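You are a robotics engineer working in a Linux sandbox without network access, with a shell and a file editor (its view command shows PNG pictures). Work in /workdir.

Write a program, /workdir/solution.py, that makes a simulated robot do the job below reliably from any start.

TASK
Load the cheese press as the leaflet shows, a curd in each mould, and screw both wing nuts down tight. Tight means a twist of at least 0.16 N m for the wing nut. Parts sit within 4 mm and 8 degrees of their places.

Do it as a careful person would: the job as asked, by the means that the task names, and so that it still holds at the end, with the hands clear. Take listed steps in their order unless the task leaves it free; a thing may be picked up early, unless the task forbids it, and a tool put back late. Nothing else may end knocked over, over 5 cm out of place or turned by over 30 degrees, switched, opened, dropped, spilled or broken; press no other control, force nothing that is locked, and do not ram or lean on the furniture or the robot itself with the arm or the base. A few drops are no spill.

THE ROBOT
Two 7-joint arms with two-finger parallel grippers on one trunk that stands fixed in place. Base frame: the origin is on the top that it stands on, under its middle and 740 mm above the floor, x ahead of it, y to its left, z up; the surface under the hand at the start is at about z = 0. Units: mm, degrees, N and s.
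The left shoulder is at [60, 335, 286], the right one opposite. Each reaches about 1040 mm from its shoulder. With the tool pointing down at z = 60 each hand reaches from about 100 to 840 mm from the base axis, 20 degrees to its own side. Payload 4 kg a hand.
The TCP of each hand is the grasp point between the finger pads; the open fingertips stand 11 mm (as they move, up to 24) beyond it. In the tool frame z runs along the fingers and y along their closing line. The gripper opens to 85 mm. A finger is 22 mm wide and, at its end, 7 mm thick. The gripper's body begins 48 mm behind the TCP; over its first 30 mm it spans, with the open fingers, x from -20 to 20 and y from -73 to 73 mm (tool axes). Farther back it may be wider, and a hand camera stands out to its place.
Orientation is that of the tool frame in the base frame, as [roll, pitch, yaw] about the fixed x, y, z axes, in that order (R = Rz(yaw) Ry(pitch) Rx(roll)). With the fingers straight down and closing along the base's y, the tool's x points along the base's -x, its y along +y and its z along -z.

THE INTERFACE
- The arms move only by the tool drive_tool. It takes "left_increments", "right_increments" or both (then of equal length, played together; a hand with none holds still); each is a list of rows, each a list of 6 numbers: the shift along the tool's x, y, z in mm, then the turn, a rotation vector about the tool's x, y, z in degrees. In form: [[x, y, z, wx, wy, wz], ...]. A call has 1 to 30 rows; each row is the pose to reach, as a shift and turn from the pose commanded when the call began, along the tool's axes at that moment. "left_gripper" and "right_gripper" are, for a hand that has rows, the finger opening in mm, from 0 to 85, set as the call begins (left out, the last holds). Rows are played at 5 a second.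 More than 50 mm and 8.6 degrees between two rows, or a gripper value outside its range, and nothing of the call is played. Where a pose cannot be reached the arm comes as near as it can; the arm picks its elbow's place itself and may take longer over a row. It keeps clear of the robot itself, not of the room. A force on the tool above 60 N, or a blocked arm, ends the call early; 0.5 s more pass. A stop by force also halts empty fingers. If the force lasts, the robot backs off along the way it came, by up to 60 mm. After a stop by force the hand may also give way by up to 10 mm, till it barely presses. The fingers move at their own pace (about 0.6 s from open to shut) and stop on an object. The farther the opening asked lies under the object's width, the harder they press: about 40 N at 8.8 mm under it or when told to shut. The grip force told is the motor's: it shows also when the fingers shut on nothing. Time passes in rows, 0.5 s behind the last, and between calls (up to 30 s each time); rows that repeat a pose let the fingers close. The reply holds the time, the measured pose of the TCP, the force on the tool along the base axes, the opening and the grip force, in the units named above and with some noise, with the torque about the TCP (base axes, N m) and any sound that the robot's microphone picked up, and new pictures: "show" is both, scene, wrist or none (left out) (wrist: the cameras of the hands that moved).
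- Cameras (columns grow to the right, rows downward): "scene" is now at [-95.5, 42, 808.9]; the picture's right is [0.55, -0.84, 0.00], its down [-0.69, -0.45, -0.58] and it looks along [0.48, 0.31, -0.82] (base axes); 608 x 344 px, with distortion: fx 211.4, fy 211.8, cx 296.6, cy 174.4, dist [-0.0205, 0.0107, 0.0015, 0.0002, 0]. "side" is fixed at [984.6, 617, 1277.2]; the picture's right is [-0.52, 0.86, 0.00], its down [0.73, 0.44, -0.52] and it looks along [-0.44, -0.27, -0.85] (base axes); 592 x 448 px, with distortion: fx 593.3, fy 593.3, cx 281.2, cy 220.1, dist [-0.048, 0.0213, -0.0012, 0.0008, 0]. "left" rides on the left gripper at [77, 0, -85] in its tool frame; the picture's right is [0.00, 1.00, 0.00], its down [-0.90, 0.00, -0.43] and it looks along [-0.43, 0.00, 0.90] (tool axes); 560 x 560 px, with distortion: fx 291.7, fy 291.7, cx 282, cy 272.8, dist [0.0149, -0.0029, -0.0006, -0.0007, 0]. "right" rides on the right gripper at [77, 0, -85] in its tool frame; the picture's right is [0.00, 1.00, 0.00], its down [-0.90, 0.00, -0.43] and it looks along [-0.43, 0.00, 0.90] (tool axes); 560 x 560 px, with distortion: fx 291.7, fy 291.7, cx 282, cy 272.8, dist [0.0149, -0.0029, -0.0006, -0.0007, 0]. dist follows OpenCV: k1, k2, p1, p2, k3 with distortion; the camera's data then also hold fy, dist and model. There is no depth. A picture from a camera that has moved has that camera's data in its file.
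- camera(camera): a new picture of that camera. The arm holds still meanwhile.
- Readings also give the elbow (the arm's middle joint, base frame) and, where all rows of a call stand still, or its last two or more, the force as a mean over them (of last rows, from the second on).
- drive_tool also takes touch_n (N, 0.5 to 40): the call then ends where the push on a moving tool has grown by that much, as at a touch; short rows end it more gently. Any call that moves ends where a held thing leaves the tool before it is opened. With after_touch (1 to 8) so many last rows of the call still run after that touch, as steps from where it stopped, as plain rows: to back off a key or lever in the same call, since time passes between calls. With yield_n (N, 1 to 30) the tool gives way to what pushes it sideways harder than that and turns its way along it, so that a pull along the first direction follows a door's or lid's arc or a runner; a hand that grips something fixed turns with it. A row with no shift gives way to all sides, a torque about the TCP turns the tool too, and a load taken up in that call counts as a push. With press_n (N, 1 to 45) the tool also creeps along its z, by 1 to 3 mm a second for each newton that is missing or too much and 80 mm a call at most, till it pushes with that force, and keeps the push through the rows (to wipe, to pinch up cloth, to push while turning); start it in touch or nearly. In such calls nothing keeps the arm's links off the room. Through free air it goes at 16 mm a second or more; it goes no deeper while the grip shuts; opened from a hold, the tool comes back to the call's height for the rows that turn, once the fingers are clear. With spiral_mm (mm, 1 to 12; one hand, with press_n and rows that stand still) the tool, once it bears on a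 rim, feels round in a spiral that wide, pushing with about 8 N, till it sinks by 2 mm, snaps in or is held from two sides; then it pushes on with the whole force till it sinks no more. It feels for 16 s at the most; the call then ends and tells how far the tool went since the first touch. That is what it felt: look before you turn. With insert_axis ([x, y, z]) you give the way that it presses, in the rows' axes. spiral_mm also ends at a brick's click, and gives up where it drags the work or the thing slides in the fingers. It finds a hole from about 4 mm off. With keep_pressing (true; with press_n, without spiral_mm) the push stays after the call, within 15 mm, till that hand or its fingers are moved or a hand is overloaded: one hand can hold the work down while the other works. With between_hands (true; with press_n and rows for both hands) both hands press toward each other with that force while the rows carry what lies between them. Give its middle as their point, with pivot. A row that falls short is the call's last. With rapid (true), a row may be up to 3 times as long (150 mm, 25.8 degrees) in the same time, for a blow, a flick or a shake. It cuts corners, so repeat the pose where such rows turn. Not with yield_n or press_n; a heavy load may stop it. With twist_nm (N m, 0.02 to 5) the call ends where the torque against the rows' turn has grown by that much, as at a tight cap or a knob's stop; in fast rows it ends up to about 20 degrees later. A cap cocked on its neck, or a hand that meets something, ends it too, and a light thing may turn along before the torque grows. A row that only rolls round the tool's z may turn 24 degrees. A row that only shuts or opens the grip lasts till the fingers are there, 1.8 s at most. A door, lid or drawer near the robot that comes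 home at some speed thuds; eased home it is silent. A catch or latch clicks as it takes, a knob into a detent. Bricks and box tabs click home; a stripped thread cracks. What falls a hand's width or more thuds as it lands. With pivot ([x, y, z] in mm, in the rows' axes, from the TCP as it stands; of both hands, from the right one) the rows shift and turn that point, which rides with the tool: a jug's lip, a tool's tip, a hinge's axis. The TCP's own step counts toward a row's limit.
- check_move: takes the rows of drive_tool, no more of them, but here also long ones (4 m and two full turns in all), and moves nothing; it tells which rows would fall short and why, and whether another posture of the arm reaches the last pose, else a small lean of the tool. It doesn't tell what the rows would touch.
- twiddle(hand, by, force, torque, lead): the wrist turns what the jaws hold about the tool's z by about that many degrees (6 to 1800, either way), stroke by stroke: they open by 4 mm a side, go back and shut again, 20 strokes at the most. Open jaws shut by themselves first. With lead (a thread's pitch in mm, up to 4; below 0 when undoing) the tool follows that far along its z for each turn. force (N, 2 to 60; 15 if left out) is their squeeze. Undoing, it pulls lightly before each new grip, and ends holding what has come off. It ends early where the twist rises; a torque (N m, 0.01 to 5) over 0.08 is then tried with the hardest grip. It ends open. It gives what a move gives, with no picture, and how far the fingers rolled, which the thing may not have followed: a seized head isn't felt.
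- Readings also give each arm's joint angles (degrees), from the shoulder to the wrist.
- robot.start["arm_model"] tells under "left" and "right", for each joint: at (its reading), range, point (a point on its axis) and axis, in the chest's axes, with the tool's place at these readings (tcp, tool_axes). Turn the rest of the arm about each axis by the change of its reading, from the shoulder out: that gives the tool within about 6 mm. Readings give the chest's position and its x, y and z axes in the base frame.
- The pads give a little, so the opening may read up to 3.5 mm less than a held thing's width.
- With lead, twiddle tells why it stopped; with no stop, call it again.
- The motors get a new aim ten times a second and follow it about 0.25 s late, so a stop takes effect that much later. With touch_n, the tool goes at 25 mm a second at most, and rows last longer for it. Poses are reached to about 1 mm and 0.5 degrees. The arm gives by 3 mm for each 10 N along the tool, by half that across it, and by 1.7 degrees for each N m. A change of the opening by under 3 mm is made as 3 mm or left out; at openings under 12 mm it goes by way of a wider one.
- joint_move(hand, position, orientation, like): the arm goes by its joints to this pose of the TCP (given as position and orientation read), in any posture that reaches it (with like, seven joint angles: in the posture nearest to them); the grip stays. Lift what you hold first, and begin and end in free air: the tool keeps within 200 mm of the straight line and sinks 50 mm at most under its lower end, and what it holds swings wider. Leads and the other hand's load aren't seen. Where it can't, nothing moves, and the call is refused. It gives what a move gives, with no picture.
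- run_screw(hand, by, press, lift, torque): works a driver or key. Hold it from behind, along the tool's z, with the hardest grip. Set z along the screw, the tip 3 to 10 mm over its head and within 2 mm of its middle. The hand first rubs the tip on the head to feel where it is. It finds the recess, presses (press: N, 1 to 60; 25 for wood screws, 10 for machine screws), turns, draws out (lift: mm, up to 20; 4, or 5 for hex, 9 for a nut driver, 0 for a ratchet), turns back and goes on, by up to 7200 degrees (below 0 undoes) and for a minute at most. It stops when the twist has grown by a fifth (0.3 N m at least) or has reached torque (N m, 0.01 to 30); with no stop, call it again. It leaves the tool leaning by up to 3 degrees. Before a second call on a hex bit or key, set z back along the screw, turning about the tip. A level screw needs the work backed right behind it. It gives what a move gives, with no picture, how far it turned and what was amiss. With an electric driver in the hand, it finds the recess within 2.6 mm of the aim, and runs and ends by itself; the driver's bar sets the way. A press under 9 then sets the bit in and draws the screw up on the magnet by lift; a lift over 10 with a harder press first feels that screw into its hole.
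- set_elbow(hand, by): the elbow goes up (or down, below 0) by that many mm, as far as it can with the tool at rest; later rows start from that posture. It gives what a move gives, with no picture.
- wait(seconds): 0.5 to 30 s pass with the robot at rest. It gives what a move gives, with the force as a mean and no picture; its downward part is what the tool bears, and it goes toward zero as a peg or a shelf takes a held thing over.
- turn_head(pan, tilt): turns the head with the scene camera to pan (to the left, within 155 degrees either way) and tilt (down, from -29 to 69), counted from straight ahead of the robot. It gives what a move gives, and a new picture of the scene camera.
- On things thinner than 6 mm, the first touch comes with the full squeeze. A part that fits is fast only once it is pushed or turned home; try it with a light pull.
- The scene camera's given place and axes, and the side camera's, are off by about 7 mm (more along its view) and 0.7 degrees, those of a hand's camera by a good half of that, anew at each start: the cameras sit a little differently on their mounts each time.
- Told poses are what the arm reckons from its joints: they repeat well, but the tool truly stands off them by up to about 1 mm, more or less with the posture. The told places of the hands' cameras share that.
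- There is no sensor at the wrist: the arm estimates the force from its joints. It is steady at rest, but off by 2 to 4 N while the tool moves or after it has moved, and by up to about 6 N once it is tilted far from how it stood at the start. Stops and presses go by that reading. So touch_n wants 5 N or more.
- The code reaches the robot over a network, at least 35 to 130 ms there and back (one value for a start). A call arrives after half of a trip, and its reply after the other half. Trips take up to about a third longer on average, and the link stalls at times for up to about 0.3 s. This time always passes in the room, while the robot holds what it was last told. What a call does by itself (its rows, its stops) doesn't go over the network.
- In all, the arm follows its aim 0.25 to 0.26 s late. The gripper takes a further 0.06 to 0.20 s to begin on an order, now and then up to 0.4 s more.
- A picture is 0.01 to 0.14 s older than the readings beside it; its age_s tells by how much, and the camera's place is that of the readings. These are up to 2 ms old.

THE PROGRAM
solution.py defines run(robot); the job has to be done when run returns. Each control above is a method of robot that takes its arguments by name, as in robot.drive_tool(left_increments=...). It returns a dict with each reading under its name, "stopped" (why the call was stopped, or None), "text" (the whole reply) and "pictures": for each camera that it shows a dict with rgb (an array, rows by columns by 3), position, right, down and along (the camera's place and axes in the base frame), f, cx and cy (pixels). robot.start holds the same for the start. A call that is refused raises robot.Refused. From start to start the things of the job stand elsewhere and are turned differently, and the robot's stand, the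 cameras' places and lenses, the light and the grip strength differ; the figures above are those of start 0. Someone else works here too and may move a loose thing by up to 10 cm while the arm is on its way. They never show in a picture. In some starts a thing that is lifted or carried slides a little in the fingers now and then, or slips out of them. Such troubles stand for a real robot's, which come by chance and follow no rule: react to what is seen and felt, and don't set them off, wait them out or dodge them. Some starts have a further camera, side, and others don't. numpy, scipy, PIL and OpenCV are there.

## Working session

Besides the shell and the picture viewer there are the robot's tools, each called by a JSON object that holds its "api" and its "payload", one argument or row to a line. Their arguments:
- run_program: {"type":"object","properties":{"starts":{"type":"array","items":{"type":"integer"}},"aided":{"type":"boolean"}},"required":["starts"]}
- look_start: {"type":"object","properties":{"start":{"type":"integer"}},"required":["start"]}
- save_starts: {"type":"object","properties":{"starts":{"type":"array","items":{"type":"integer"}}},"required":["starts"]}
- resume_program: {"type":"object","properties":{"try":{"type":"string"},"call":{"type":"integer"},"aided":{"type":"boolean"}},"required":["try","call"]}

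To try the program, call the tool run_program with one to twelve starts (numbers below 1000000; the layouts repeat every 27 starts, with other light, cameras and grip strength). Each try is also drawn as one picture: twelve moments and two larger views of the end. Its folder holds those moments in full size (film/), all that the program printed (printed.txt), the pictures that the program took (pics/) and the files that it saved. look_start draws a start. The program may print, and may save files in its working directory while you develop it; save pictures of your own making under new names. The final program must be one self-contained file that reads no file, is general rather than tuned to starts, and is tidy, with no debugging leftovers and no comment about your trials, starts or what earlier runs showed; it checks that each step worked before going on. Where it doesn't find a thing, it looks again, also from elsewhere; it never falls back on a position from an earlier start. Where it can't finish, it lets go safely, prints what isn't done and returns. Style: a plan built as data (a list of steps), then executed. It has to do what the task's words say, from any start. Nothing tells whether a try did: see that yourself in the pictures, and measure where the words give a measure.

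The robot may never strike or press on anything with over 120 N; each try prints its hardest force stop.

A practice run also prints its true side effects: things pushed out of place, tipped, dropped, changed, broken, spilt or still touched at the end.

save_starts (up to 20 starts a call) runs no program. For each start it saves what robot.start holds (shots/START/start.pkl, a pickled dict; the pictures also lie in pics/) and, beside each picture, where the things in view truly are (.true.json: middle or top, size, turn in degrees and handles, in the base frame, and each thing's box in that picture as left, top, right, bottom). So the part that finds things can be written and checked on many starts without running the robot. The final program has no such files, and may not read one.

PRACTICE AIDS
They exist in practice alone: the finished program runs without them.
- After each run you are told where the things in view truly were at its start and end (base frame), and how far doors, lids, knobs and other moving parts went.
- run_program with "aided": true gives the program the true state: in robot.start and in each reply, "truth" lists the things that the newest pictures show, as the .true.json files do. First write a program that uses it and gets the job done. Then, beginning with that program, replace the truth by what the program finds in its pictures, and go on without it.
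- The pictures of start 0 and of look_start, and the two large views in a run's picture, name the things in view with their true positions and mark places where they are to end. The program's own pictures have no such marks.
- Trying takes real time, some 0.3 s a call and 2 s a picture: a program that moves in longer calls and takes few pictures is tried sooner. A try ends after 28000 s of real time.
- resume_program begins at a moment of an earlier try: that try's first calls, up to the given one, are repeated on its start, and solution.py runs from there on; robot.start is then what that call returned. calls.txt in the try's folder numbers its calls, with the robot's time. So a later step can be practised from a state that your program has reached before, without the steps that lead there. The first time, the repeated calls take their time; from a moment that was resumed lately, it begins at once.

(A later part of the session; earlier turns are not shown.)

```bash
cd /workdir && cat src/a_head.py src/b_arm.py
```

```text
"""Load the cheese press and screw both wing nuts down.

The job is a list of steps (PLAN). For each step a part is found with the hand cameras, picked,
stood up or passed on by way of the table where that is needed, fitted, and then checked.
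Units are mm, degrees, N and s; places are in the robot's base frame.
"""
from contextlib import contextmanager, suppress
from copy import copy
from dataclasses import dataclass, replace
from functools import cached_property
from itertools import product

import cv2
import numpy as np
from scipy.optimize import linprog
from scipy.spatial.transform import Rotation

UP = np.array([0.0, 0.0, 1.0])


class Trouble(Exception):
    """A move or a step did not go as planned."""


class Dropped(Trouble):
    """The part is no longer between the fingers."""


class Blocked(Trouble):
    """An arm cannot follow its way."""


class Lost(Trouble):
    """A thing is nowhere to be seen on the table."""


# ---------------------------------------------------------------- geometry

def wrap(angle):
    return (angle + 180.0) % 360.0 - 180.0


def unit(v):
    return v / np.maximum(np.linalg.norm(v, axis=-1, keepdims=True), 1e-9)


def level(angle):
    """The horizontal unit vector with this bearing."""
    a = np.radians(angle)
    return np.stack([np.cos(a), np.sin(a), np.zeros_like(a)], -1)


def bearing(v):
    return np.degrees(np.arctan2(v[..., 1], v[..., 0]))


def turn(vector):
    """The rotation matrix of a rotation vector in degrees."""
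    return Rotation.from_rotvec(np.array(vector, float), degrees=True).as_matrix()


def swing(a, b):
    """The rotation vector in degrees that takes one unit vector to another."""
    normal = np.cross(a, b)
    return unit(normal) * np.degrees(np.arctan2(np.linalg.norm(normal), a @ b))


def angle_between(a, b):
    return float(np.degrees(Rotation.from_matrix(a.T @ b).magnitude()))


def pose_of(position=(0, 0, 0), rotation=np.eye(3)):
    pose = np.eye(4)
    pose[:3, :3], pose[:3, 3] = rotation, position
    return pose


def inverse(pose):
    return pose_of(-pose[:3, :3].T @ pose[:3, 3], pose[:3, :3].T)


def carry(pose, points):
    return np.asarray(points, float) @ pose[:3, :3].T + pose[:3, 3]


def shifted(pose, by):
    """The pose or poses, shifted by one vector or by many."""
    by = np.asarray(by, float)
    moved = np.broadcast_to(pose, np.broadcast_shapes(pose.shape[:-2], by.shape[:-1]) + (4, 4)).copy()
    moved[..., :3, 3] += by
    return moved


def nudged(pose, about, step):
    """The pose, shifted by step[:3] and turned by step[3:] about a point."""
    rotation = turn(step[3:])
    return pose_of(about + step[:3] + rotation @ (pose[:3, 3] - about), rotation @ pose[:3, :3])


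def tool_axes(heading, lean):
    """Tool axes with a level closing line. The camera stands out toward the heading, and the
    fingers point that way by the lean."""
    heading, lean = np.broadcast_arrays(np.asarray(heading, float), np.radians(lean))
    ahead, c, s = level(heading), np.cos(lean)[..., None], np.sin(lean)[..., None]
    return np.stack([ahead * c + UP * s, level(heading - 90), ahead * s - UP * c], -1)


def tool_pose(position, heading, lean=0.0):
    return pose_of(position, tool_axes(heading, lean))


def heading_and_lean(pose):
    return float(wrap(bearing(pose[:3, 1]) + 90)), float(np.degrees(np.arctan2(pose[2, 0], -pose[2, 2])))


def fingertip(opening):
    """How far the fingertips stand beyond the TCP at this opening."""
    return 11 + 0.93 * (np.sqrt(57.15 ** 2 - (opening / 2 - 4.9) ** 2) - 43)


def straight(start, end, step=45.0, turn_step=8.0):
    """Poses on the straight way from start (left out) to end."""
    shift = end[:3, 3] - start[:3, 3]
    spin = Rotation.from_matrix(end[:3, :3] @ start[:3, :3].T).as_rotvec(degrees=True)
    count = int(max(1, np.ceil(np.linalg.norm(shift) / step), np.ceil(np.linalg.norm(spin) / turn_step)))
    return [pose_of(start[:3, 3] + shift * t, turn(spin * t) @ start[:3, :3]) for t in np.arange(1, count + 1) / count]


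# ---------------------------------------------------------------- the arms

LEFT_THE_TOOL = "left the tool"
LEAST_GRIP = 0.45


class Link:
    """The robot, with its latest readings."""

    def __init__(self, robot):
        self.robot, self.reply = robot, robot.start

    def call(self, name, **arguments):
        try:
            reply = getattr(self.robot, name)(**arguments)
        except self.robot.Refused as refusal:
            raise Trouble(f"{name} was refused: {refusal}") from None
        if "left_position" in reply:
            self.reply = reply
        return reply


class Arm:
    """One arm: what it can reach with its elbow up, and checked moves."""

    def __init__(self, link, side):
        self.link, self.side, self.mirror = link, side, 1 if side == "left" else -1
        start = link.robot.start
        model = start["arm_model"][side]
        points = np.array(model["point"]) + start["chest position"]
        self.shoulder = np.array([points[0, 0], points[0, 1], points[1, 2]])
        self.upper = np.linalg.norm(points[3] - points[1])
        self.fore = np.linalg.norm(points[5] - points[3])
        self.hand = np.linalg.norm(np.array(model["tcp"]) + start["chest position"] - points[5])
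        self.aim, self.opening, self.soft = self.pose, 85.0, False
        self.blind = np.percentile(start["pictures"][side]["rgb"], 72) > 228      # its camera's picture is washed out
        self.parking = self.from_polar([310, self.mirror * 45, 350, -self.mirror * 30, 0])

    def reading(self, name):
        return self.link.reply[f"{self.side}_{name}"]

    @property
    def pose(self):
        rotation = Rotation.from_euler("xyz", self.reading("orientation"), degrees=True).as_matrix()
        return pose_of(self.reading("position"), rotation)

    @property
    def width(self):
        return self.reading("gripper_width")

    def wrist(self, poses):
        return poses[..., :3, 3] - self.hand * poses[..., :3, 2]

    def posture(self, poses):
        """Joint angles and elbow places with the elbow up, and the distance from shoulder to wrist."""
        out = self.wrist(poses) - self.shoulder
        span, azimuth = np.linalg.norm(out, axis=-1), bearing(out)
        a, b = self.upper, self.fore
        lift = np.arccos(np.clip((a * a + span ** 2 - b * b) / (2 * a * span), -1, 1))
        pitch = np.arccos(out[..., 2] / span) - lift
        bend = np.arccos(np.clip((span ** 2 - a * a - b * b) / (2 * a * b), -1, 1))
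        ahead, slope = level(azimuth), (pitch + bend)[..., None]
        elbow = self.shoulder + a * (ahead * np.sin(pitch)[..., None] + UP * np.cos(pitch)[..., None])
        forearm = np.stack([ahead * np.cos(slope) - UP * np.sin(slope), level(azimuth + 90),
                            ahead * np.sin(slope) + UP * np.cos(slope)], -2)
        m = forearm @ poses[..., :3, :3]
        joints = [-self.mirror * np.radians(azimuth), pitch, np.zeros_like(pitch), bend,
                  self.mirror * np.arctan2(m[..., 1, 2], m[..., 0, 2]), np.arccos(np.clip(m[..., 2, 2], -1, 1)),
                  self.mirror * np.arctan2(-m[..., 2, 1], m[..., 2, 0])]
        return np.degrees(np.stack(joints, -1)), elbow, span

    def ease(self, poses):
        """How far the poses lie inside the arm's limits, in degrees or the like; below 0 is out of reach."""
        joints, _, span = self.posture(poses)
        joints = np.abs(joints)
        radius = np.linalg.norm((self.wrist(poses) - self.shoulder)[..., :2], axis=-1)
        return np.min([(span - 250) / 2, (self.upper + self.fore - 6 - span) / 2, (radius - 130) / 2,
                       135 - joints[..., 0], 140 - joints[..., 4], 113 - joints[..., 5], joints[..., 5] - 8,
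                       160 - joints[..., 6]], axis=0)

    def nearest(self, poses):
        """Which of the poses the hand is nearest to."""
        return (np.abs(np.array(poses) - self.pose) @ [100, 100, 100, 1]).sum(1).argmin()

    def rows(self, poses):
        steps = inverse(self.aim) @ np.array(poses)
        return np.hstack([steps[:, :3, 3], Rotation.from_matrix(steps[:, :3, :3]).as_rotvec(degrees=True)])

    def play(self, poses, opening=None, rest=1, **options):
        """Drives through the poses. Returns why the move was stopped, or None."""
        poses, false_alarms = list(poses) + [poses[-1]] * rest, 0
        if opening is not None:
            self.opening = options[f"{self.side}_gripper"] = float(opening)
        while poses:
            rows = self.rows(poses[:30])
            wide = np.flatnonzero(np.linalg.norm(rows[:, 3:], axis=1) > 170)
            count = wide[0] if len(wide) else len(rows)
            reply = self.link.call("drive_tool", **{f"{self.side}_increments": rows[:count].tolist()}, **options)
            options.pop(f"{self.side}_gripper", None)
            if reply["stopped"]:
                self.aim, false_alarms = self.pose, false_alarms + 1
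                if not (self.soft and LEFT_THE_TOOL in reply["stopped"] and false_alarms < 12 and self.grips()):
                    return reply["stopped"]
                here = self.nearest(poses[:count])
                poses = straight(self.aim, poses[here]) + poses[here + 1:]
                continue
            self.aim, poses = poses[count - 1], poses[count:]
            missed = np.linalg.norm(self.pose[:3, 3] - self.aim[:3, 3])
            if "press_n" in options:
                self.aim = shifted(self.aim, self.aim[:3, 2] * (inverse(self.aim) @ self.pose)[2, 3])
            elif missed > 6 + np.linalg.norm(rows[count - 1, :3]) / 100 or angle_between(self.pose[:3, :3], self.aim[:3, :3]) > 4:
                self.aim = self.pose
                return f"the {self.side} arm fell short by {missed:.0f} mm"
        return None

    def follow(self, poses, opening=None, **options):
        """Drives through the poses, which is expected to go without a stop."""
        stopped = self.play(poses, opening, **options)
        if stopped:
            raise (Dropped if LEFT_THE_TOOL in stopped else Trouble)(stopped)

    def cruise(self, poses, opening=None):
        """Follows a long way in stages, making up for the hand's drift and the elbow's sag. Backs off if it is held up."""
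        way = np.array([self.aim, *poses])
        for stage in np.array_split(way[1:], int(np.ceil(len(poses) / 14))):
            stopped = self.play(stage, opening)
            if stopped and LEFT_THE_TOOL in stopped:
                raise Dropped(stopped)
            if stopped:
                self.play(straight(self.aim, way[max(0, self.nearest(way) - 2)], 15), touch_n=15)
                raise Blocked(stopped)
            drift = self.pose[:3, 3] - self.aim[:3, 3]
            if np.linalg.norm(drift) > 1.5:
                self.aim = shifted(self.aim, drift)
            opening, sag = None, self.posture(self.aim)[1][2] - self.reading("elbow")[2]
            if sag > 15:
                with suppress(Trouble):
                    self.link.call("set_elbow", hand=self.side, by=float(sag))

    def move(self, pose, step=45.0, opening=None):
        self.follow(straight(self.aim, pose, step), opening)

    def grip(self, opening):
        self.soft = False
        self.play([self.aim], opening)

    def grip_softly(self, opening):
        """Shuts the fingers on a soft thing as they begin to rise, so that they don't knead it on the table."""
        self.soft = True
        self.play(straight(self.aim, shifted(self.aim, 8 * UP), 2), opening)

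    def grips(self):
        """Whether the fingers press on something. On a soft thing they can quiver, and are given time to calm down."""
        for _ in range(10 * self.soft):
            before = np.array([self.width, self.reading("grasp_force")])
            self.link.call("wait", seconds=0.5)
            force = self.reading("grasp_force")
            if force > LEAST_GRIP and np.abs(before - [self.width, force]).max() < 0.8:
                break
        return self.reading("grasp_force") > LEAST_GRIP and self.width > 1.2

    def roll(self, by, step, **options):
        """Turns the hand about its own axis. Returns why that was stopped, or None."""
        count = max(1, int(np.ceil(abs(by) / step)))
        return self.play([self.aim @ pose_of(rotation=turn(by * (i + 1) / count * UP)) for i in range(count)], **options)

    def settle(self, within=0.4):
        """Takes up what friction leaves between the aim and the hand."""
        goal = self.aim
        for _ in range(3):
            miss = goal[:3, 3] - self.pose[:3, 3]
            twist = Rotation.from_matrix(goal[:3, :3] @ self.pose[:3, :3].T).as_rotvec(degrees=True)
            if np.linalg.norm(miss) < within and np.linalg.norm(twist) < within:
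                break
            self.follow([pose_of(goal[:3, 3] + 0.7 * miss, turn(0.7 * twist) @ goal[:3, :3])], rest=0)
            self.aim = goal

    def checked(self, poses):
        """The poses, unless the robot says that it cannot follow them from where it stands."""
        keep = np.unique(np.linspace(0, len(poses) - 1, min(len(poses), 30)).round().astype(int))
        rows = self.rows([poses[i] for i in keep])
        verdict = ""
        if np.linalg.norm(rows[:, 3:], axis=1).max() < 170:
            with suppress(Trouble):
                verdict = self.link.call("check_move", **{f"{self.side}_increments": rows.tolist()})["text"]
        if "fall short" in verdict:
            raise Blocked(f"the {self.side} arm cannot follow its way")
        return poses

    def strain(self):
        """How far the arm's posture has strayed from the one with the elbow up, in degrees."""
        return np.abs(np.array(self.reading("joint angles")) - self.posture(self.aim)[0]).max()

    def swing_to(self, pose):
        """Goes by the joints to a pose high in free air and ends with the elbow up."""
        orientation = Rotation.from_matrix(pose[:3, :3]).as_euler("xyz", degrees=True)
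        self.link.call("joint_move", hand=self.side, position=pose[:3, 3].tolist(),
                       orientation=orientation.tolist(), like=self.posture(pose)[0].tolist())
        self.aim = self.pose

    def polar(self, pose):
        """A pose as wrist radius, wrist azimuth, TCP height, heading from the azimuth, and lean."""
        out = self.wrist(pose) - self.shoulder
        heading, lean = heading_and_lean(pose)
        return np.array([np.hypot(*out[:2]), bearing(out), pose[2, 3], wrap(heading - bearing(out)), lean])

    def from_polar(self, values):
        radius, azimuth, height, twist, lean = np.moveaxis(np.asarray(values, float), -1, 0)
        poses = np.zeros(radius.shape + (4, 4))
        poses[..., :3, :3], poses[..., 3, 3] = tool_axes(azimuth + twist, lean), 1
        poses[..., :3, 3] = self.shoulder + radius[..., None] * level(azimuth) + self.hand * poses[..., :3, 2]
        poses[..., 2, 3] = height
        return poses

    def arc(self, start, end, step=45.0, turn_step=7.8):
        """Poses from start to end that swing round the shoulder, so that the wrist doesn't wind up."""
        a, b = self.polar(start), self.polar(end)
        fine = self.from_polar(a + np.linspace(0, 1, 61)[:, None] * (b - a))
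        turned = Rotation.from_matrix(fine[1:, :3, :3] @ fine[:-1, :3, :3].transpose(0, 2, 1)).magnitude()
        effort = np.maximum(np.linalg.norm(np.diff(fine[:, :3, 3], axis=0), axis=1) / step, np.degrees(turned) / turn_step)
        done = np.r_[0, np.cumsum(effort + 1e-6)]
        count = int(np.ceil(done[-1]))
        shares = np.interp(np.arange(1, count + 1) / count * done[-1], done, np.linspace(0, 1, 61))
        return list(self.from_polar(a + shares[:, None] * (b - a)))
```

```bash
cd /workdir && cat src/e_scene.py src/g_bench.py
```

```text
# ---------------------------------------------------------------- what stands where

SMALL_PARTS = (FOLLOWER, CURD, MOULD, NUT, WASHER, SPRING)
LONG_PARTS = (TRAY, BAR)
BOARDS = (SLATE, PEG_BOARD)
LEAST_MERIT, CLEAR_MERIT = 0.17, 0.35
TABLE_BOUNDS = (-200, -1000), (1300, 1000)


def clash(thing, others):
    """How deep the thing would reach into the others."""
    depth, points = -1.0, np.r_[thing.corners, [thing.middle]]
    for other in others:
        apart = np.linalg.norm(other.middle - thing.middle)
        if other.kind is thing.kind and apart < 0.8 * thing.kind.radius:
            return np.inf
        if apart < other.kind.radius + thing.kind.radius:
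            depth = max(depth, -other.distance(points, 1).min(), -thing.distance(other.middle[None], 1)[0])
    return depth


def merit(thing):
    return thing.score * thing.look


def rock(thing, views, others):
    """Tries whether the thing fits the views better when it leans on something."""
    views = [view for view in views if view.shows(thing.corners).any()]
    top = np.r_[thing.middle[:2], thing.corners[:, 2].max()]
    tilts = [np.zeros(3), *(18 * level(np.arange(0, 360, 60)))]
    tries = [replace(thing, pose=nudged(thing.pose, top, np.r_[0, 0, 2, tilt])) for tilt in tilts]
    for other in tries:
        fit([other], views, others, LOOSE, (5, 3, 2, 2))
        other.score -= 0.02
    return max([thing, *tries], key=merit)


def propped(thing, others):
    """The thing as it would come to rest on the others if it were let down from above."""
    points, heights = carry(thing.pose, thing.kind.feelers), np.arange(0, 170, 2)
    foot = np.r_[thing.middle[:2], points[:, 2].min()]
    columns = points[:, None] * [1, 1, 0] + (heights[:, None] + 1) * UP
    filled = np.any([other.distance(columns, 3.0) < 2 for other in others], axis=0)
    tops = np.where(filled[:, -1], 0, (filled * heights).max(1))
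    *slope, height = linprog(UP, -((points - foot) * [1, 1, 0] + UP), -tops, bounds=(None, None)).x
    return replace(thing, pose=nudged(thing.pose, foot, np.r_[0, 0, height - foot[2], swing(UP, unit(UP - [*slope, 0]))]))


def lined_up(thing, views, others):
    """The pose of a long thing, moved along its length where the brightness at its ends and holes clearly asks for that."""
    kind, tries = replace(thing.kind, paint="steel"), []
    for ahead in range(-108, 109, 6):
        seen, support = Thing(kind, thing.pose @ pose_of([ahead, 0, 0])), 0 if ahead else 2
        fit([seen], views, others, (3, 0.3, *[FIXED] * 4), (10, 5, 3), axes=thing.pose[:3, :3])
        for _, rate, offset, strength, trust in filter(None, (trace(seen, view, others, 4) for view in views)):
            crosswise = np.abs(unit(rate) @ seen.pose[:3, 0]) > 0.3
            support += (crosswise * trust * (strength * agreement(offset / 2) - 0.35)).sum()
        tries.append((support, seen.pose))
    return max(tries, key=lambda option: option[0])[1]


def drain_holes(mould, views):
    """How clearly the views show a ring of dark spots just over the mould's floor."""
    normals = level(np.arange(0, 360, 4)) @ mould.pose[:3, :3].T
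    points = mould.pose[:3, 3] + 29 * normals + np.arange(6, 13)[:, None, None] * mould.axis
    dips = [np.zeros(100)]
    for view in views:
        brightness = sample(view.tones, view.project(points)[0])[..., 0]
        beside = np.minimum(np.roll(brightness, 2, 1), np.roll(brightness, -2, 1))
        facing = (unit(view.pose[:3, 3] - points) * normals).sum(-1) > 0.5
        dips.append((beside - brightness)[facing & view.shows(points)])
    return min(0.2, 30 * np.clip(np.concatenate(dips) - 0.02, 0, 0.2).mean())


def coils(spring, views, others):
    """How well fine texture fills the spring's outline in the views and leaves the strips beside it bare."""
    along, across = (grid.ravel() for grid in np.meshgrid(np.linspace(-16, 16, 7), (-16, -5, 0, 5, 16)))
    sums, counts, beside = np.zeros(2), np.ones(2), (np.abs(across) > 9).astype(int)
    for view in views:
        origin = view.pose[:3, 3]
        points = spring.middle + np.c_[along, across] @ [spring.axis, unit(np.cross(spring.axis, origin - spring.middle))]
        weight = view.shows(points) * (300 / np.linalg.norm(origin - spring.middle)) ** 4
        for other in others:        # some things show such texture themselves, also from behind the spring
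            weight *= ~other.hides(origin, points + (other.kind in (MOULD, SPRING, WASHER)) * (points - origin))
        sums += np.bincount(beside, weight * sample(view.tones, view.project(points)[0])[:, 3])
        counts += np.bincount(beside, weight)
    return sums / counts @ [1, -1]


def right_way_round(thing, views, others):
    """The thing, turned end for end where it is a mould that fits the views better so, or where its ends are alike."""
    other = thing.reversed()
    if thing.kind is MOULD:
        fit([other], views, others, on_level(1, FIXED), (2, 2))
        return max(thing, other, key=lambda mould: mould.score + drain_holes(mould, views))
    return other if thing.kind.reversible and thing.tilt > 100 else thing


def curd_in(mould, views, others):
    """A curd, fitted to the views as if it lay in the mould. That counts for less where the mould's rim doesn't show."""
    curd, mould = Thing(CURD, shifted(mould.pose, 4 * UP)), replace(mould)
    fit([curd], views, others, on_level(3, 10))
    fit([mould], views, (), on_level(1.5, FIXED), (4, 3, 2))
    return replace(curd, score=curd.score * min(1, mould.score / 0.7))


def curd_on(mould, views, others):
    """A curd, fitted to the views as if it had caught on the mould's rim."""
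    tries = [Thing(CURD, pose_of(mould.pose[:3, 3] + 66 * UP, turn(tilt))) for tilt in 14 * level(np.arange(0, 360, 45))]
    for curd in tries:
        fit([curd], views, others, LOOSE, (8, 5, 3, 2))
        curd.look = curd.score
    return max(tries, key=merit)


def spot(kind, chart, others, where, rests=None, supports=(0.0,), slack=LOOSE, reaches=(5, 3, 2, 2)):
    """Things of this kind in the chart's views, the likeliest first."""
    guesses = [guess for rest in rests or kind.rests for support in supports
               for guess in chart.guesses(kind, rest, support, kind.count + 1, where)]
    guesses = [guess for guess in sorted(guesses, key=lambda guess: -guess.look) if clash(guess, others) < 9][:10]
    for guess in guesses:
        fit([guess], [view for view in chart.views if view.shows(guess.corners).any()], others, slack, reaches)
        if kind is SPRING and guess.tilt > 10:
            guess.look = coils(guess, chart.views, others)
    found = []
    for guess in sorted(guesses, key=merit, reverse=True):
        if len(found) < kind.count and merit(guess) > LEAST_MERIT / 2 and clash(guess, found) < 4.5:
            if kind in SMALL_PARTS and kind is not SPRING and (guess.score < 0.7 or 5 < guess.tilt % 90 < 85):
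                guess = rock(guess, chart.views, others)
            if merit(guess) > LEAST_MERIT and clash(guess, [*others, *found]) < 4.5:
                found.append(right_way_round(guess, chart.views, others))
    return found


def caught_on_rods(base):
    """The ways in which the bar may lie with one end on top of a rod."""
    level_bar = pose_of(ROD_TOP * UP)
    return [Thing(BAR, base.pose @ nudged(level_bar, np.array([side * ROD_X, 0, ROD_TOP]), np.r_[0, 0, 0, 0, -side * slope, 0]))
            for side, slope in product((-1, 1), (2, 9, 16, 23))]


def spot_askew(kind, chart, others, where):
    """Long things of this kind that lie across others, judged by their edges alone."""
    guesses = [guess for rest in kind.rests for support in range(0, 150, 14)
               for guess in chart.guesses(kind, rest, support, 3, where)]
    guesses = [propped(guess, others) for guess in sorted(guesses, key=lambda guess: -guess.look)[:16]]
    guesses += [guess for other in others if kind is BAR and other.kind is BASE for guess in caught_on_rods(other)]
    for guess in guesses:
        views = [view for view in chart.views if view.shows(guess.corners).any()]
        fit([guess], views, others, LOOSE, (16, 10, 6, 4, 3, 2))
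        if guess.score > 0.5:
            guess.pose = lined_up(guess, views, others)
            fit([guess], views, others, LOOSE, (4, 3, 2))
        guess.look = guess.score ** 2
    return [guess for guess in guesses if merit(guess) > LEAST_MERIT and clash(guess, others) < 4.5]


def spot_leaflet(views, others):
    """The leaflet on its stand: a slanted sheet that all views show as white, with nothing white round it."""
    chart = Chart(views, *TABLE_BOUNDS, others, cell=8)
    across, along = np.meshgrid([-228, *np.linspace(-198, 198, 9), 228], [-18, *np.linspace(12, 285, 6), 315])
    points = carry(SHEET, np.stack([across, along, 0 * along], -1))
    signs = np.where((np.abs(across) < 210) & (np.abs(along - 148) < 148), 1, -1)
    layers = [blur(chart.layer("white", row[0, 2]), 1) for row in points]
    places = np.c_[chart.cells().reshape(-1, 2), np.zeros(layers[3].size)][np.argsort(-blur(layers[3], 12).ravel())[:3000]]
    guesses = []
    for rotation in turn(np.arange(0, 360, 5)[:, None] * UP):
        looks = sum(chart.at(layer, places[:, None] + row @ rotation.T) @ sign for layer, row, sign in zip(layers, points, signs))
        guesses.append(Thing(LEAFLET, pose_of(places[looks.argmax()], rotation), look=looks.max() / (signs > 0).sum()))
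    guesses = sorted(guesses, key=lambda guess: -guess.look)[:8]
    for guess in guesses:
        fit([guess], views, others, on_level(), (20, 12, 8, 5, 3, 3))
    return max(guesses, key=merit)


class Scene:
    """All that is known to stand on the table."""

    def __init__(self, shoulders):
        self.robot = [Thing(MAST, np.eye(4))] + [Thing(COLUMN, pose_of(shoulder * [1, 1, 0])) for shoulder in shoulders]
        self.things, self.placed, self.missed = [], {}, []
        self.grid, self.margin = Chart([], *TABLE_BOUNDS, cell=4), None

    def of(self, *kinds):
        return [thing for thing in self.things if thing.kind in kinds]

    def loose(self, *kinds):
        return [thing for thing in self.of(*kinds) if thing not in self.placed.values()]

    def besides(self, *things):
        return [thing for thing in self.robot + self.things if thing not in things]

    def missing(self):
        return [kind for kind in (BASE, LEAFLET, *LONG_PARTS, *SMALL_PARTS) if len(self.of(kind)) < kind.count]

    def on_table(self, points):
        """How far inside the table's edge the points lie."""
        return self.grid.at(self.margin, points)

    def take_stock(self, views, eyes):
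        """Finds everything in a round of views, and learns on the way how the cameras sit."""
        self.things = []
        near = [view for view in views if view.on_hand]
        chart = Chart(near, *TABLE_BOUNDS, self.robot, self.grid.cell)
        table, self.margin = chart.table(), chart.inside_table()
        for kind in (BASE, BAR, FOLLOWER, *BOARDS):
            guesses = chart.guesses(kind, kind.rests[0], 0, kind.count, table & chart.vacant(self.things))
            self.things += [guess for guess in guesses if guess.look > 0.35]
        fit(self.things, views, self.robot, on_level(), (14, 10, 6, 4, 3, 2), eyes)
        self.things = [thing for thing in self.things if thing.score > 0.35]
        leaflet, cells = spot_leaflet(views, self.robot), chart.cells()[table]
        self.things = self.of(BASE, *BOARDS) + ([leaflet] if leaflet.look > 0.1 else [])
        chart = Chart(near, cells.min(0), cells.max(0), self.robot + self.of(LEAFLET))
        table = chart.table()
        for kind in (BAR, *SMALL_PARTS[:-1], TRAY, SPRING):
            where = table & chart.vacant([thing for thing in self.things if thing.kind not in BOARDS])
            self.things += spot(kind, chart, self.besides(), where, kind.rests[:2 if kind in SMALL_PARTS else 1],
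                                (0, 8) if kind in SMALL_PARTS else (0,))
        flat = [thing for thing in self.things if self.lay_flat(thing) and thing.kind not in (SPRING, NUT, LEAFLET)]
        fit(flat, views, self.besides(*flat), on_level(), (3, 2, 2), eyes)
        for thing in self.of(*SMALL_PARTS):
            self.refine(thing, near)

    def heights(self, thing):
        """The heights of the level surfaces that the thing could rest on."""
        heights = [0.0]
        for other in self.besides(thing, *self.robot):
            for solid in other.kind.solids if other.tilt < 5 else ():
                top = carry(other.pose, solid.corners)[:, 2].max()
                if other.distance(np.array([[*thing.middle[:2], top - 1]]))[0] < 0:
                    heights.append(top)
                heights += [carry(other.pose, hole.corners)[:, 2].min() for hole in solid.holes
                            if hole.bore_distance(carry(inverse(other.pose), thing.middle)) < 0]
        return np.array(heights)

    def flattened(self, thing):
        """The thing as it would rest freely on what is under it."""
        tilt = min(thing.kind.tilts, key=lambda tilt: abs(tilt - thing.tilt))
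        flat, wings = thing, thing.pose[:3, 0]
        if thing.kind is NUT and tilt > 100:
            flat = flat.turned(swing(wings, level(bearing(wings))))
        flat = flat.turned(swing(flat.axis, turn(tilt * level(bearing(flat.axis) + 90)) @ UP))
        gaps = self.heights(thing) - flat.corners[:, 2].min()
        return Thing(thing.kind, shifted(flat.pose, gaps[np.abs(gaps).argmin()] * UP))

    def lay_flat(self, thing):
        """Sets the thing exactly on what it rests on, unless it seems to lean on something."""
        flat = self.flattened(thing)
        if flat.axis @ thing.axis < 0.9:
            return False
        outline = carry(flat.pose, flat.kind.edges[:, 0]) * [1, 1, 0] + 4 * UP
        alone = all(other.distance(outline, 5.0).min() > 3 for other in self.besides(thing))
        rise = flat.corners[:, 2] - thing.corners[:, 2]
        if alone or (np.ptp(rise) < 5.5 and abs(rise.mean()) < 3):
            thing.pose = flat.pose
        return thing.pose is flat.pose

    def refine(self, thing, views, reaches=(3, 2, 2)):
        """Fits a loose thing to the views, flat or leaning. Returns whether they show it."""
        others, lead = self.besides(thing), 0.2 if self.lay_flat(thing) else 0.04
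        flat, leaning = self.flattened(thing), replace(thing)
        roll = 10 if thing.kind is NUT and abs(flat.tilt - 90) < 1 else FIXED
        shift = 30 if thing.kind in SMALL_PARTS else 1       # the ends of a long thing may be out of view
        fit([flat], views, others, (shift, shift, FIXED, roll, FIXED, 30), reaches, axes=turn(bearing(flat.axis) * UP))
        fit([leaning], views, others, (30, 30, 1, 4, 4, 30) if thing.kind in SMALL_PARTS else on_level(shift), reaches)
        lowest = leaning.corners[:, 2].min()
        if lowest < 5 and thing.kind in SMALL_PARTS:
            leaning.pose = shifted(leaning.pose, -lowest * UP)
            fit([leaning], views, others, (30, 30, FIXED, 0.3, 0.3, 30), reaches)
        best = right_way_round(flat if flat.score + lead > leaning.score else leaning, views, others)
        thing.pose, thing.score = best.pose, best.score
        return thing.score + coils(thing, views, others) > 0.8 if thing.kind is SPRING else thing.score > 0.42

    def fit_press(self, views, support):
        """Fits the press with all that is on it to the views, and then the support alone, which has some play.
        Returns False if the views should show the press and don't."""
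        groups = []
        for slack, reaches in ((0.3, (5, 3, 2, 2)), (10, (16, 10, 5, 3, 2))):
            groups.append([replace(thing) for thing in self.placed.values()])
            fit(groups[-1], views, self.besides(*self.placed.values()), on_level(slack, slack), reaches, as_one=True)
        still, pushed = ([thing.score for thing in group] for group in groups)
        if max(*still, *pushed) < 0.4:
            return max(thing.sight for thing in groups[0]) < 25
        self.relocate(self.placed["base"], groups[int(sum(pushed) > 1.15 * sum(still))][0].pose)
        if support.kind is not BASE:
            seen = replace(support)
            fit([seen], views, self.besides(support), on_level(0.15, 0.1), (3, 2, 2))
            if seen.score > 0.45:
                support.pose = seen.pose
        return True

    def relocate(self, thing, pose):
        """Notes a new pose of a thing. What is fitted to the press goes along with its base."""
        if thing.kind is BASE:
            if pose[:3, 0] @ thing.pose[:3, 0] < 0:
                pose = pose @ pose_of(rotation=turn(180 * UP))
            for part in self.placed.values():
                if part is not thing:
                    part.pose = pose @ inverse(thing.pose) @ part.pose
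        thing.pose = pose

    def catch_up(self, views, around, radius, sought):
        """Follows up the small parts round a place that have been knocked away from where they were."""
        for thing in self.loose(*SMALL_PARTS):
            if thing is not sought and np.linalg.norm((thing.middle - around)[:2]) < radius:
                before = thing.pose
                found = not self.refine(thing, views) and self.search(thing.kind, views, thing.middle, radius, thing)
                thing.pose = found.pose if found and merit(found) > CLEAR_MERIT else before

    def search(self, kind, views, around, radius, instead=None):
        """Looks for a thing of this kind that isn't among the known ones, in any way that it may have come to rest.
        A find counts for less where such a thing has been missed before."""
        chart = Chart(views, around[:2] - radius, around[:2] + radius, self.robot + self.of(LEAFLET))
        where = self.on_table(chart.cells()) > 0
        others = self.besides(instead, *(self.placed.values() if kind is BASE else ()))
        if kind is BASE:
            return max(spot(kind, chart, others, where, None, (0,), on_level(), (14, 8, 5, 3, 2)), key=merit, default=None)
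        found = spot(kind, chart, others, where, None, (0, 8), LOOSE, (8, 5, 3, 2))
        on_press = where & ~chart.vacant(self.of(BASE))
        if on_press.any():
            tops = {round(thing.corners[:, 2].max() / 6) * 6 for thing in self.placed.values() if thing.kind is not BASE}
            found += spot(kind, chart, others, on_press, None, (37, *tops), LOOSE, (8, 5, 3, 2))
        if kind is CURD:
            curds = [way(mould, views, others) for mould in self.of(MOULD) for way in (curd_in, curd_on)]
            known = [other for other in others if other.kind is CURD]
            found += [curd for curd in curds if merit(curd) > LEAST_MERIT and clash(curd, known) < 4.5]
        if kind in LONG_PARTS and all(thing.score < 0.8 for thing in found):
            found += spot_askew(kind, chart, others, where)
        for thing in found:
            thing.look *= 0.6 ** sum(gone.kind is kind and np.linalg.norm(gone.middle - thing.middle) < 8 for gone in self.missed)
        return max(found, key=merit, default=None)


# ---------------------------------------------------------------- travelling, looking and searching

# Wrist radius, azimuth toward the other arm, twist and lean of the views from which the table is surveyed.
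SURVEY = [(380, -35, 0, 0), (400, -30, -70, 15), (470, -30, 0, 25), (470, -4, 0, 25), (470, 22, 0, 25),
          (560, 0, 0, 40), (560, 25, 0, 40), (450, 48, 0, 25), (380, 68, 0, 0), (400, 35, 110, 0),
          (380, 38, 0, 0), (400, 35, -100, 0), (380, 0, 0, 0)]
# Further views, far across, for an arm that has to look for both.
ACROSS = [(600, 45, 0, 20), (600, 50, -45, 45), (600, 66, 0, 45), (600, 66, -50, 20), (600, 66, 50, 20)]
SURVEY_HEIGHT, SEARCH_HEIGHT = 315.0, 265.0


class Bench:
    """The arms and cameras at the table. One arm works at a time, while the other is parked."""

    def __init__(self, robot):
        self.link = Link(robot)
        self.arms = [Arm(self.link, side) for side in ("left", "right")]
        self.eyes = {"scene": Eye(7, 0.7), **{arm.side: Eye(3, 0.4, arm.blind) for arm in self.arms}}
        self.scene = Scene([arm.shoulder for arm in self.arms])
        self.planner = Planner(self.scene, self.arms)
        self.working = self.arms[0]
        self.grasp = None       # how the working hand holds its part
        self.astray = None      # a thing that was not where it should be
        self.vouched = None     # a thing that a search has found where it had been missed
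        self.dent = 0.0         # how much thinner earlier grips may have left the curd of this step

    def look(self):
        """A new view from the working hand."""
        arm = self.working
        view = View(self.link.call("camera", camera=arm.side)["pictures"][arm.side], self.eyes[arm.side], arm.pose)
        if self.grasp:
            view.load = [Thing(self.grasp.part.kind, arm.pose @ self.grasp.held)]
        return view

    def travel(self, arm, goal, opening=None):
        """Takes the hand to the goal by a free way, with what it holds."""
        if arm is not self.working:
            self.park()
            self.working = arm
        grasp = self.grasp
        opening = grasp.hold.width if grasp else opening or arm.opening
        try:
            poses = self.way_to(goal, opening)
            cramped = opening > arm.opening and self.planner.room(arm, [arm.aim, *poses], opening).min() < 0
            arm.cruise(poses, None if grasp or cramped else opening)
        except Blocked:
            self.planner.shun(arm, goal)
            raise
        if cramped and not grasp:
            arm.grip(opening)

    def way_to(self, goal, opening):
        """A way that the working arm can follow. An empty hand first goes to its parking place where that helps."""
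        arm, grasp = self.working, self.grasp
        if not grasp:
            with suppress(Blocked):
                if arm.strain() < 30:
                    return arm.checked(self.planner.route(arm, arm.aim, goal, opening))
            self.park()
        return arm.checked(self.planner.route(arm, arm.aim, goal, opening, grasp and grasp.load))

    def rise(self, height):
        """Lifts the working hand straight up toward this height, as far as there is room."""
        arm = self.working
        lift = self.planner.headroom(arm, arm.aim, arm.opening, height - arm.aim[2, 3])
        if lift > 0:
            arm.move(shifted(arm.aim, lift * UP), 25)

    def park(self):
        """Takes the working arm out of the way and restores its posture."""
        arm = self.working
        if np.linalg.norm(arm.aim[:3, 3] - arm.parking[:3, 3]) > 10:
            try:
                arm.cruise(self.planner.route(arm, arm.aim, arm.parking, arm.opening))
            except Trouble:
                arm.play(straight(arm.aim, shifted(arm.aim, max(0, SURVEY_HEIGHT - arm.aim[2, 3]) * UP), 25), touch_n=12)
                if arm.aim[2, 3] < SEARCH_HEIGHT:
                    raise
                arm.swing_to(arm.parking)
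        for _ in range(6 * (arm.strain() > 12)):
            with suppress(Trouble):
                return arm.swing_to(arm.parking)

    def round_of_views(self, twist=0.0):
        """Views from high over the whole table, as far as it is seen to reach."""
        views, arms = [], [arm for arm in self.arms if not arm.blind]
        for arm in arms:
            self.park()
            self.working, first = arm, len(views)
            for radius, azimuth, turned, lean in SURVEY if len(arms) > 1 else SURVEY[:7] + ACROSS + SURVEY[7:]:
                pose = arm.from_polar([radius, -arm.mirror * azimuth, SURVEY_HEIGHT, -arm.mirror * (turned + twist), lean])
                if len(views) > first:
                    chart = Chart(views, *TABLE_BOUNDS, self.scene.robot, cell=10)
                    if chart.at(chart.inside_table(), pose[:3, 3]) < -40:
                        continue
                if self.planner.room(arm, pose, 85) > 0:
                    arm.play(arm.arc(arm.aim, pose), 85, rest=2)
                    views.append(self.look())
            arm.play(arm.arc(arm.aim, arm.parking))
        return views

    def survey(self):
        """Finds the press and all its parts."""
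        for arm in self.arms:
            arm.move(shifted(arm.aim, max(0, 370 - arm.aim[2, 3]) * UP))
            arm.swing_to(arm.parking)
        views = [View(self.link.call("turn_head", pan=0, tilt=60)["pictures"]["scene"], self.eyes["scene"])]
        for twist in (0, 35):
            views += self.round_of_views(twist)
            self.scene.take_stock(views, self.eyes.values())
            if not self.scene.missing():
                break
        if not self.scene.of(BASE):
            raise Lost("the press base was not found")
        self.scene.placed["base"] = self.scene.of(BASE)[0]

    def views_of(self, point, count):
        """Views of a place from different sides."""
        views = []
        for arm, pose in self.planner.viewpoints(point, self.working, max(SEARCH_HEIGHT, point[2] + 75)):
            if len(views) < count and all(view.pose[:3, 2] @ pose[:3, :3] @ CAMERA[1] < 0.87 for view in views):
                with suppress(Trouble):
                    self.travel(arm, pose, 85)
                    views.append(self.look())
        return views

    def find(self, kind, around, instead=None):
        """Looks for a thing, first round a place and then ever farther. A faint find has to do where no clear one turns up."""
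        self.rise(SEARCH_HEIGHT)
        views, faint = [], None
        for stage, (radius, least) in enumerate([(160, CLEAR_MERIT), (330, 0.3), (900, 0.25), (900, 0)]):
            if stage == 0:
                views += self.views_of(around, 3)
                self.scene.catch_up(views, around, radius, instead)
            elif stage == 1:
                places = around * [1, 1, 0] + 170 * level(np.arange(0, 360, 72))
                views += [view for place in places[self.scene.on_table(places) > 0] for view in self.views_of(place, 1)]
            else:
                views += self.round_of_views(35 * (stage - 2))
            found = self.scene.search(kind, views, around, radius, instead)
            if found and merit(found) > least:
                return found
            faint = found or faint
        if not faint or merit(faint) < LEAST_MERIT:
            raise Lost(f"the {kind.name} was not found")
        return faint

    def doubt(self, thing):
        """Notes that a thing was not met where it was expected."""
        self.astray = thing
        self.scene.missed.append(replace(thing))

    def miss(self, thing):
        """Breaks off because a view doesn't show the thing, unless several views have just shown it there."""
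        if thing is not self.vouched and not self.working.blind:
            self.doubt(thing)
            raise Trouble(f"the {thing.kind.name} is not where it was")

    def track_down(self, thing):
        """Finds a thing that is no longer where it was."""
        found = self.find(thing.kind, thing.middle, thing)
        self.astray, self.vouched = None, thing if np.linalg.norm(found.middle - thing.middle) < 3 else None
        self.scene.relocate(thing, found.pose)
        self.scene.lay_flat(thing)
```

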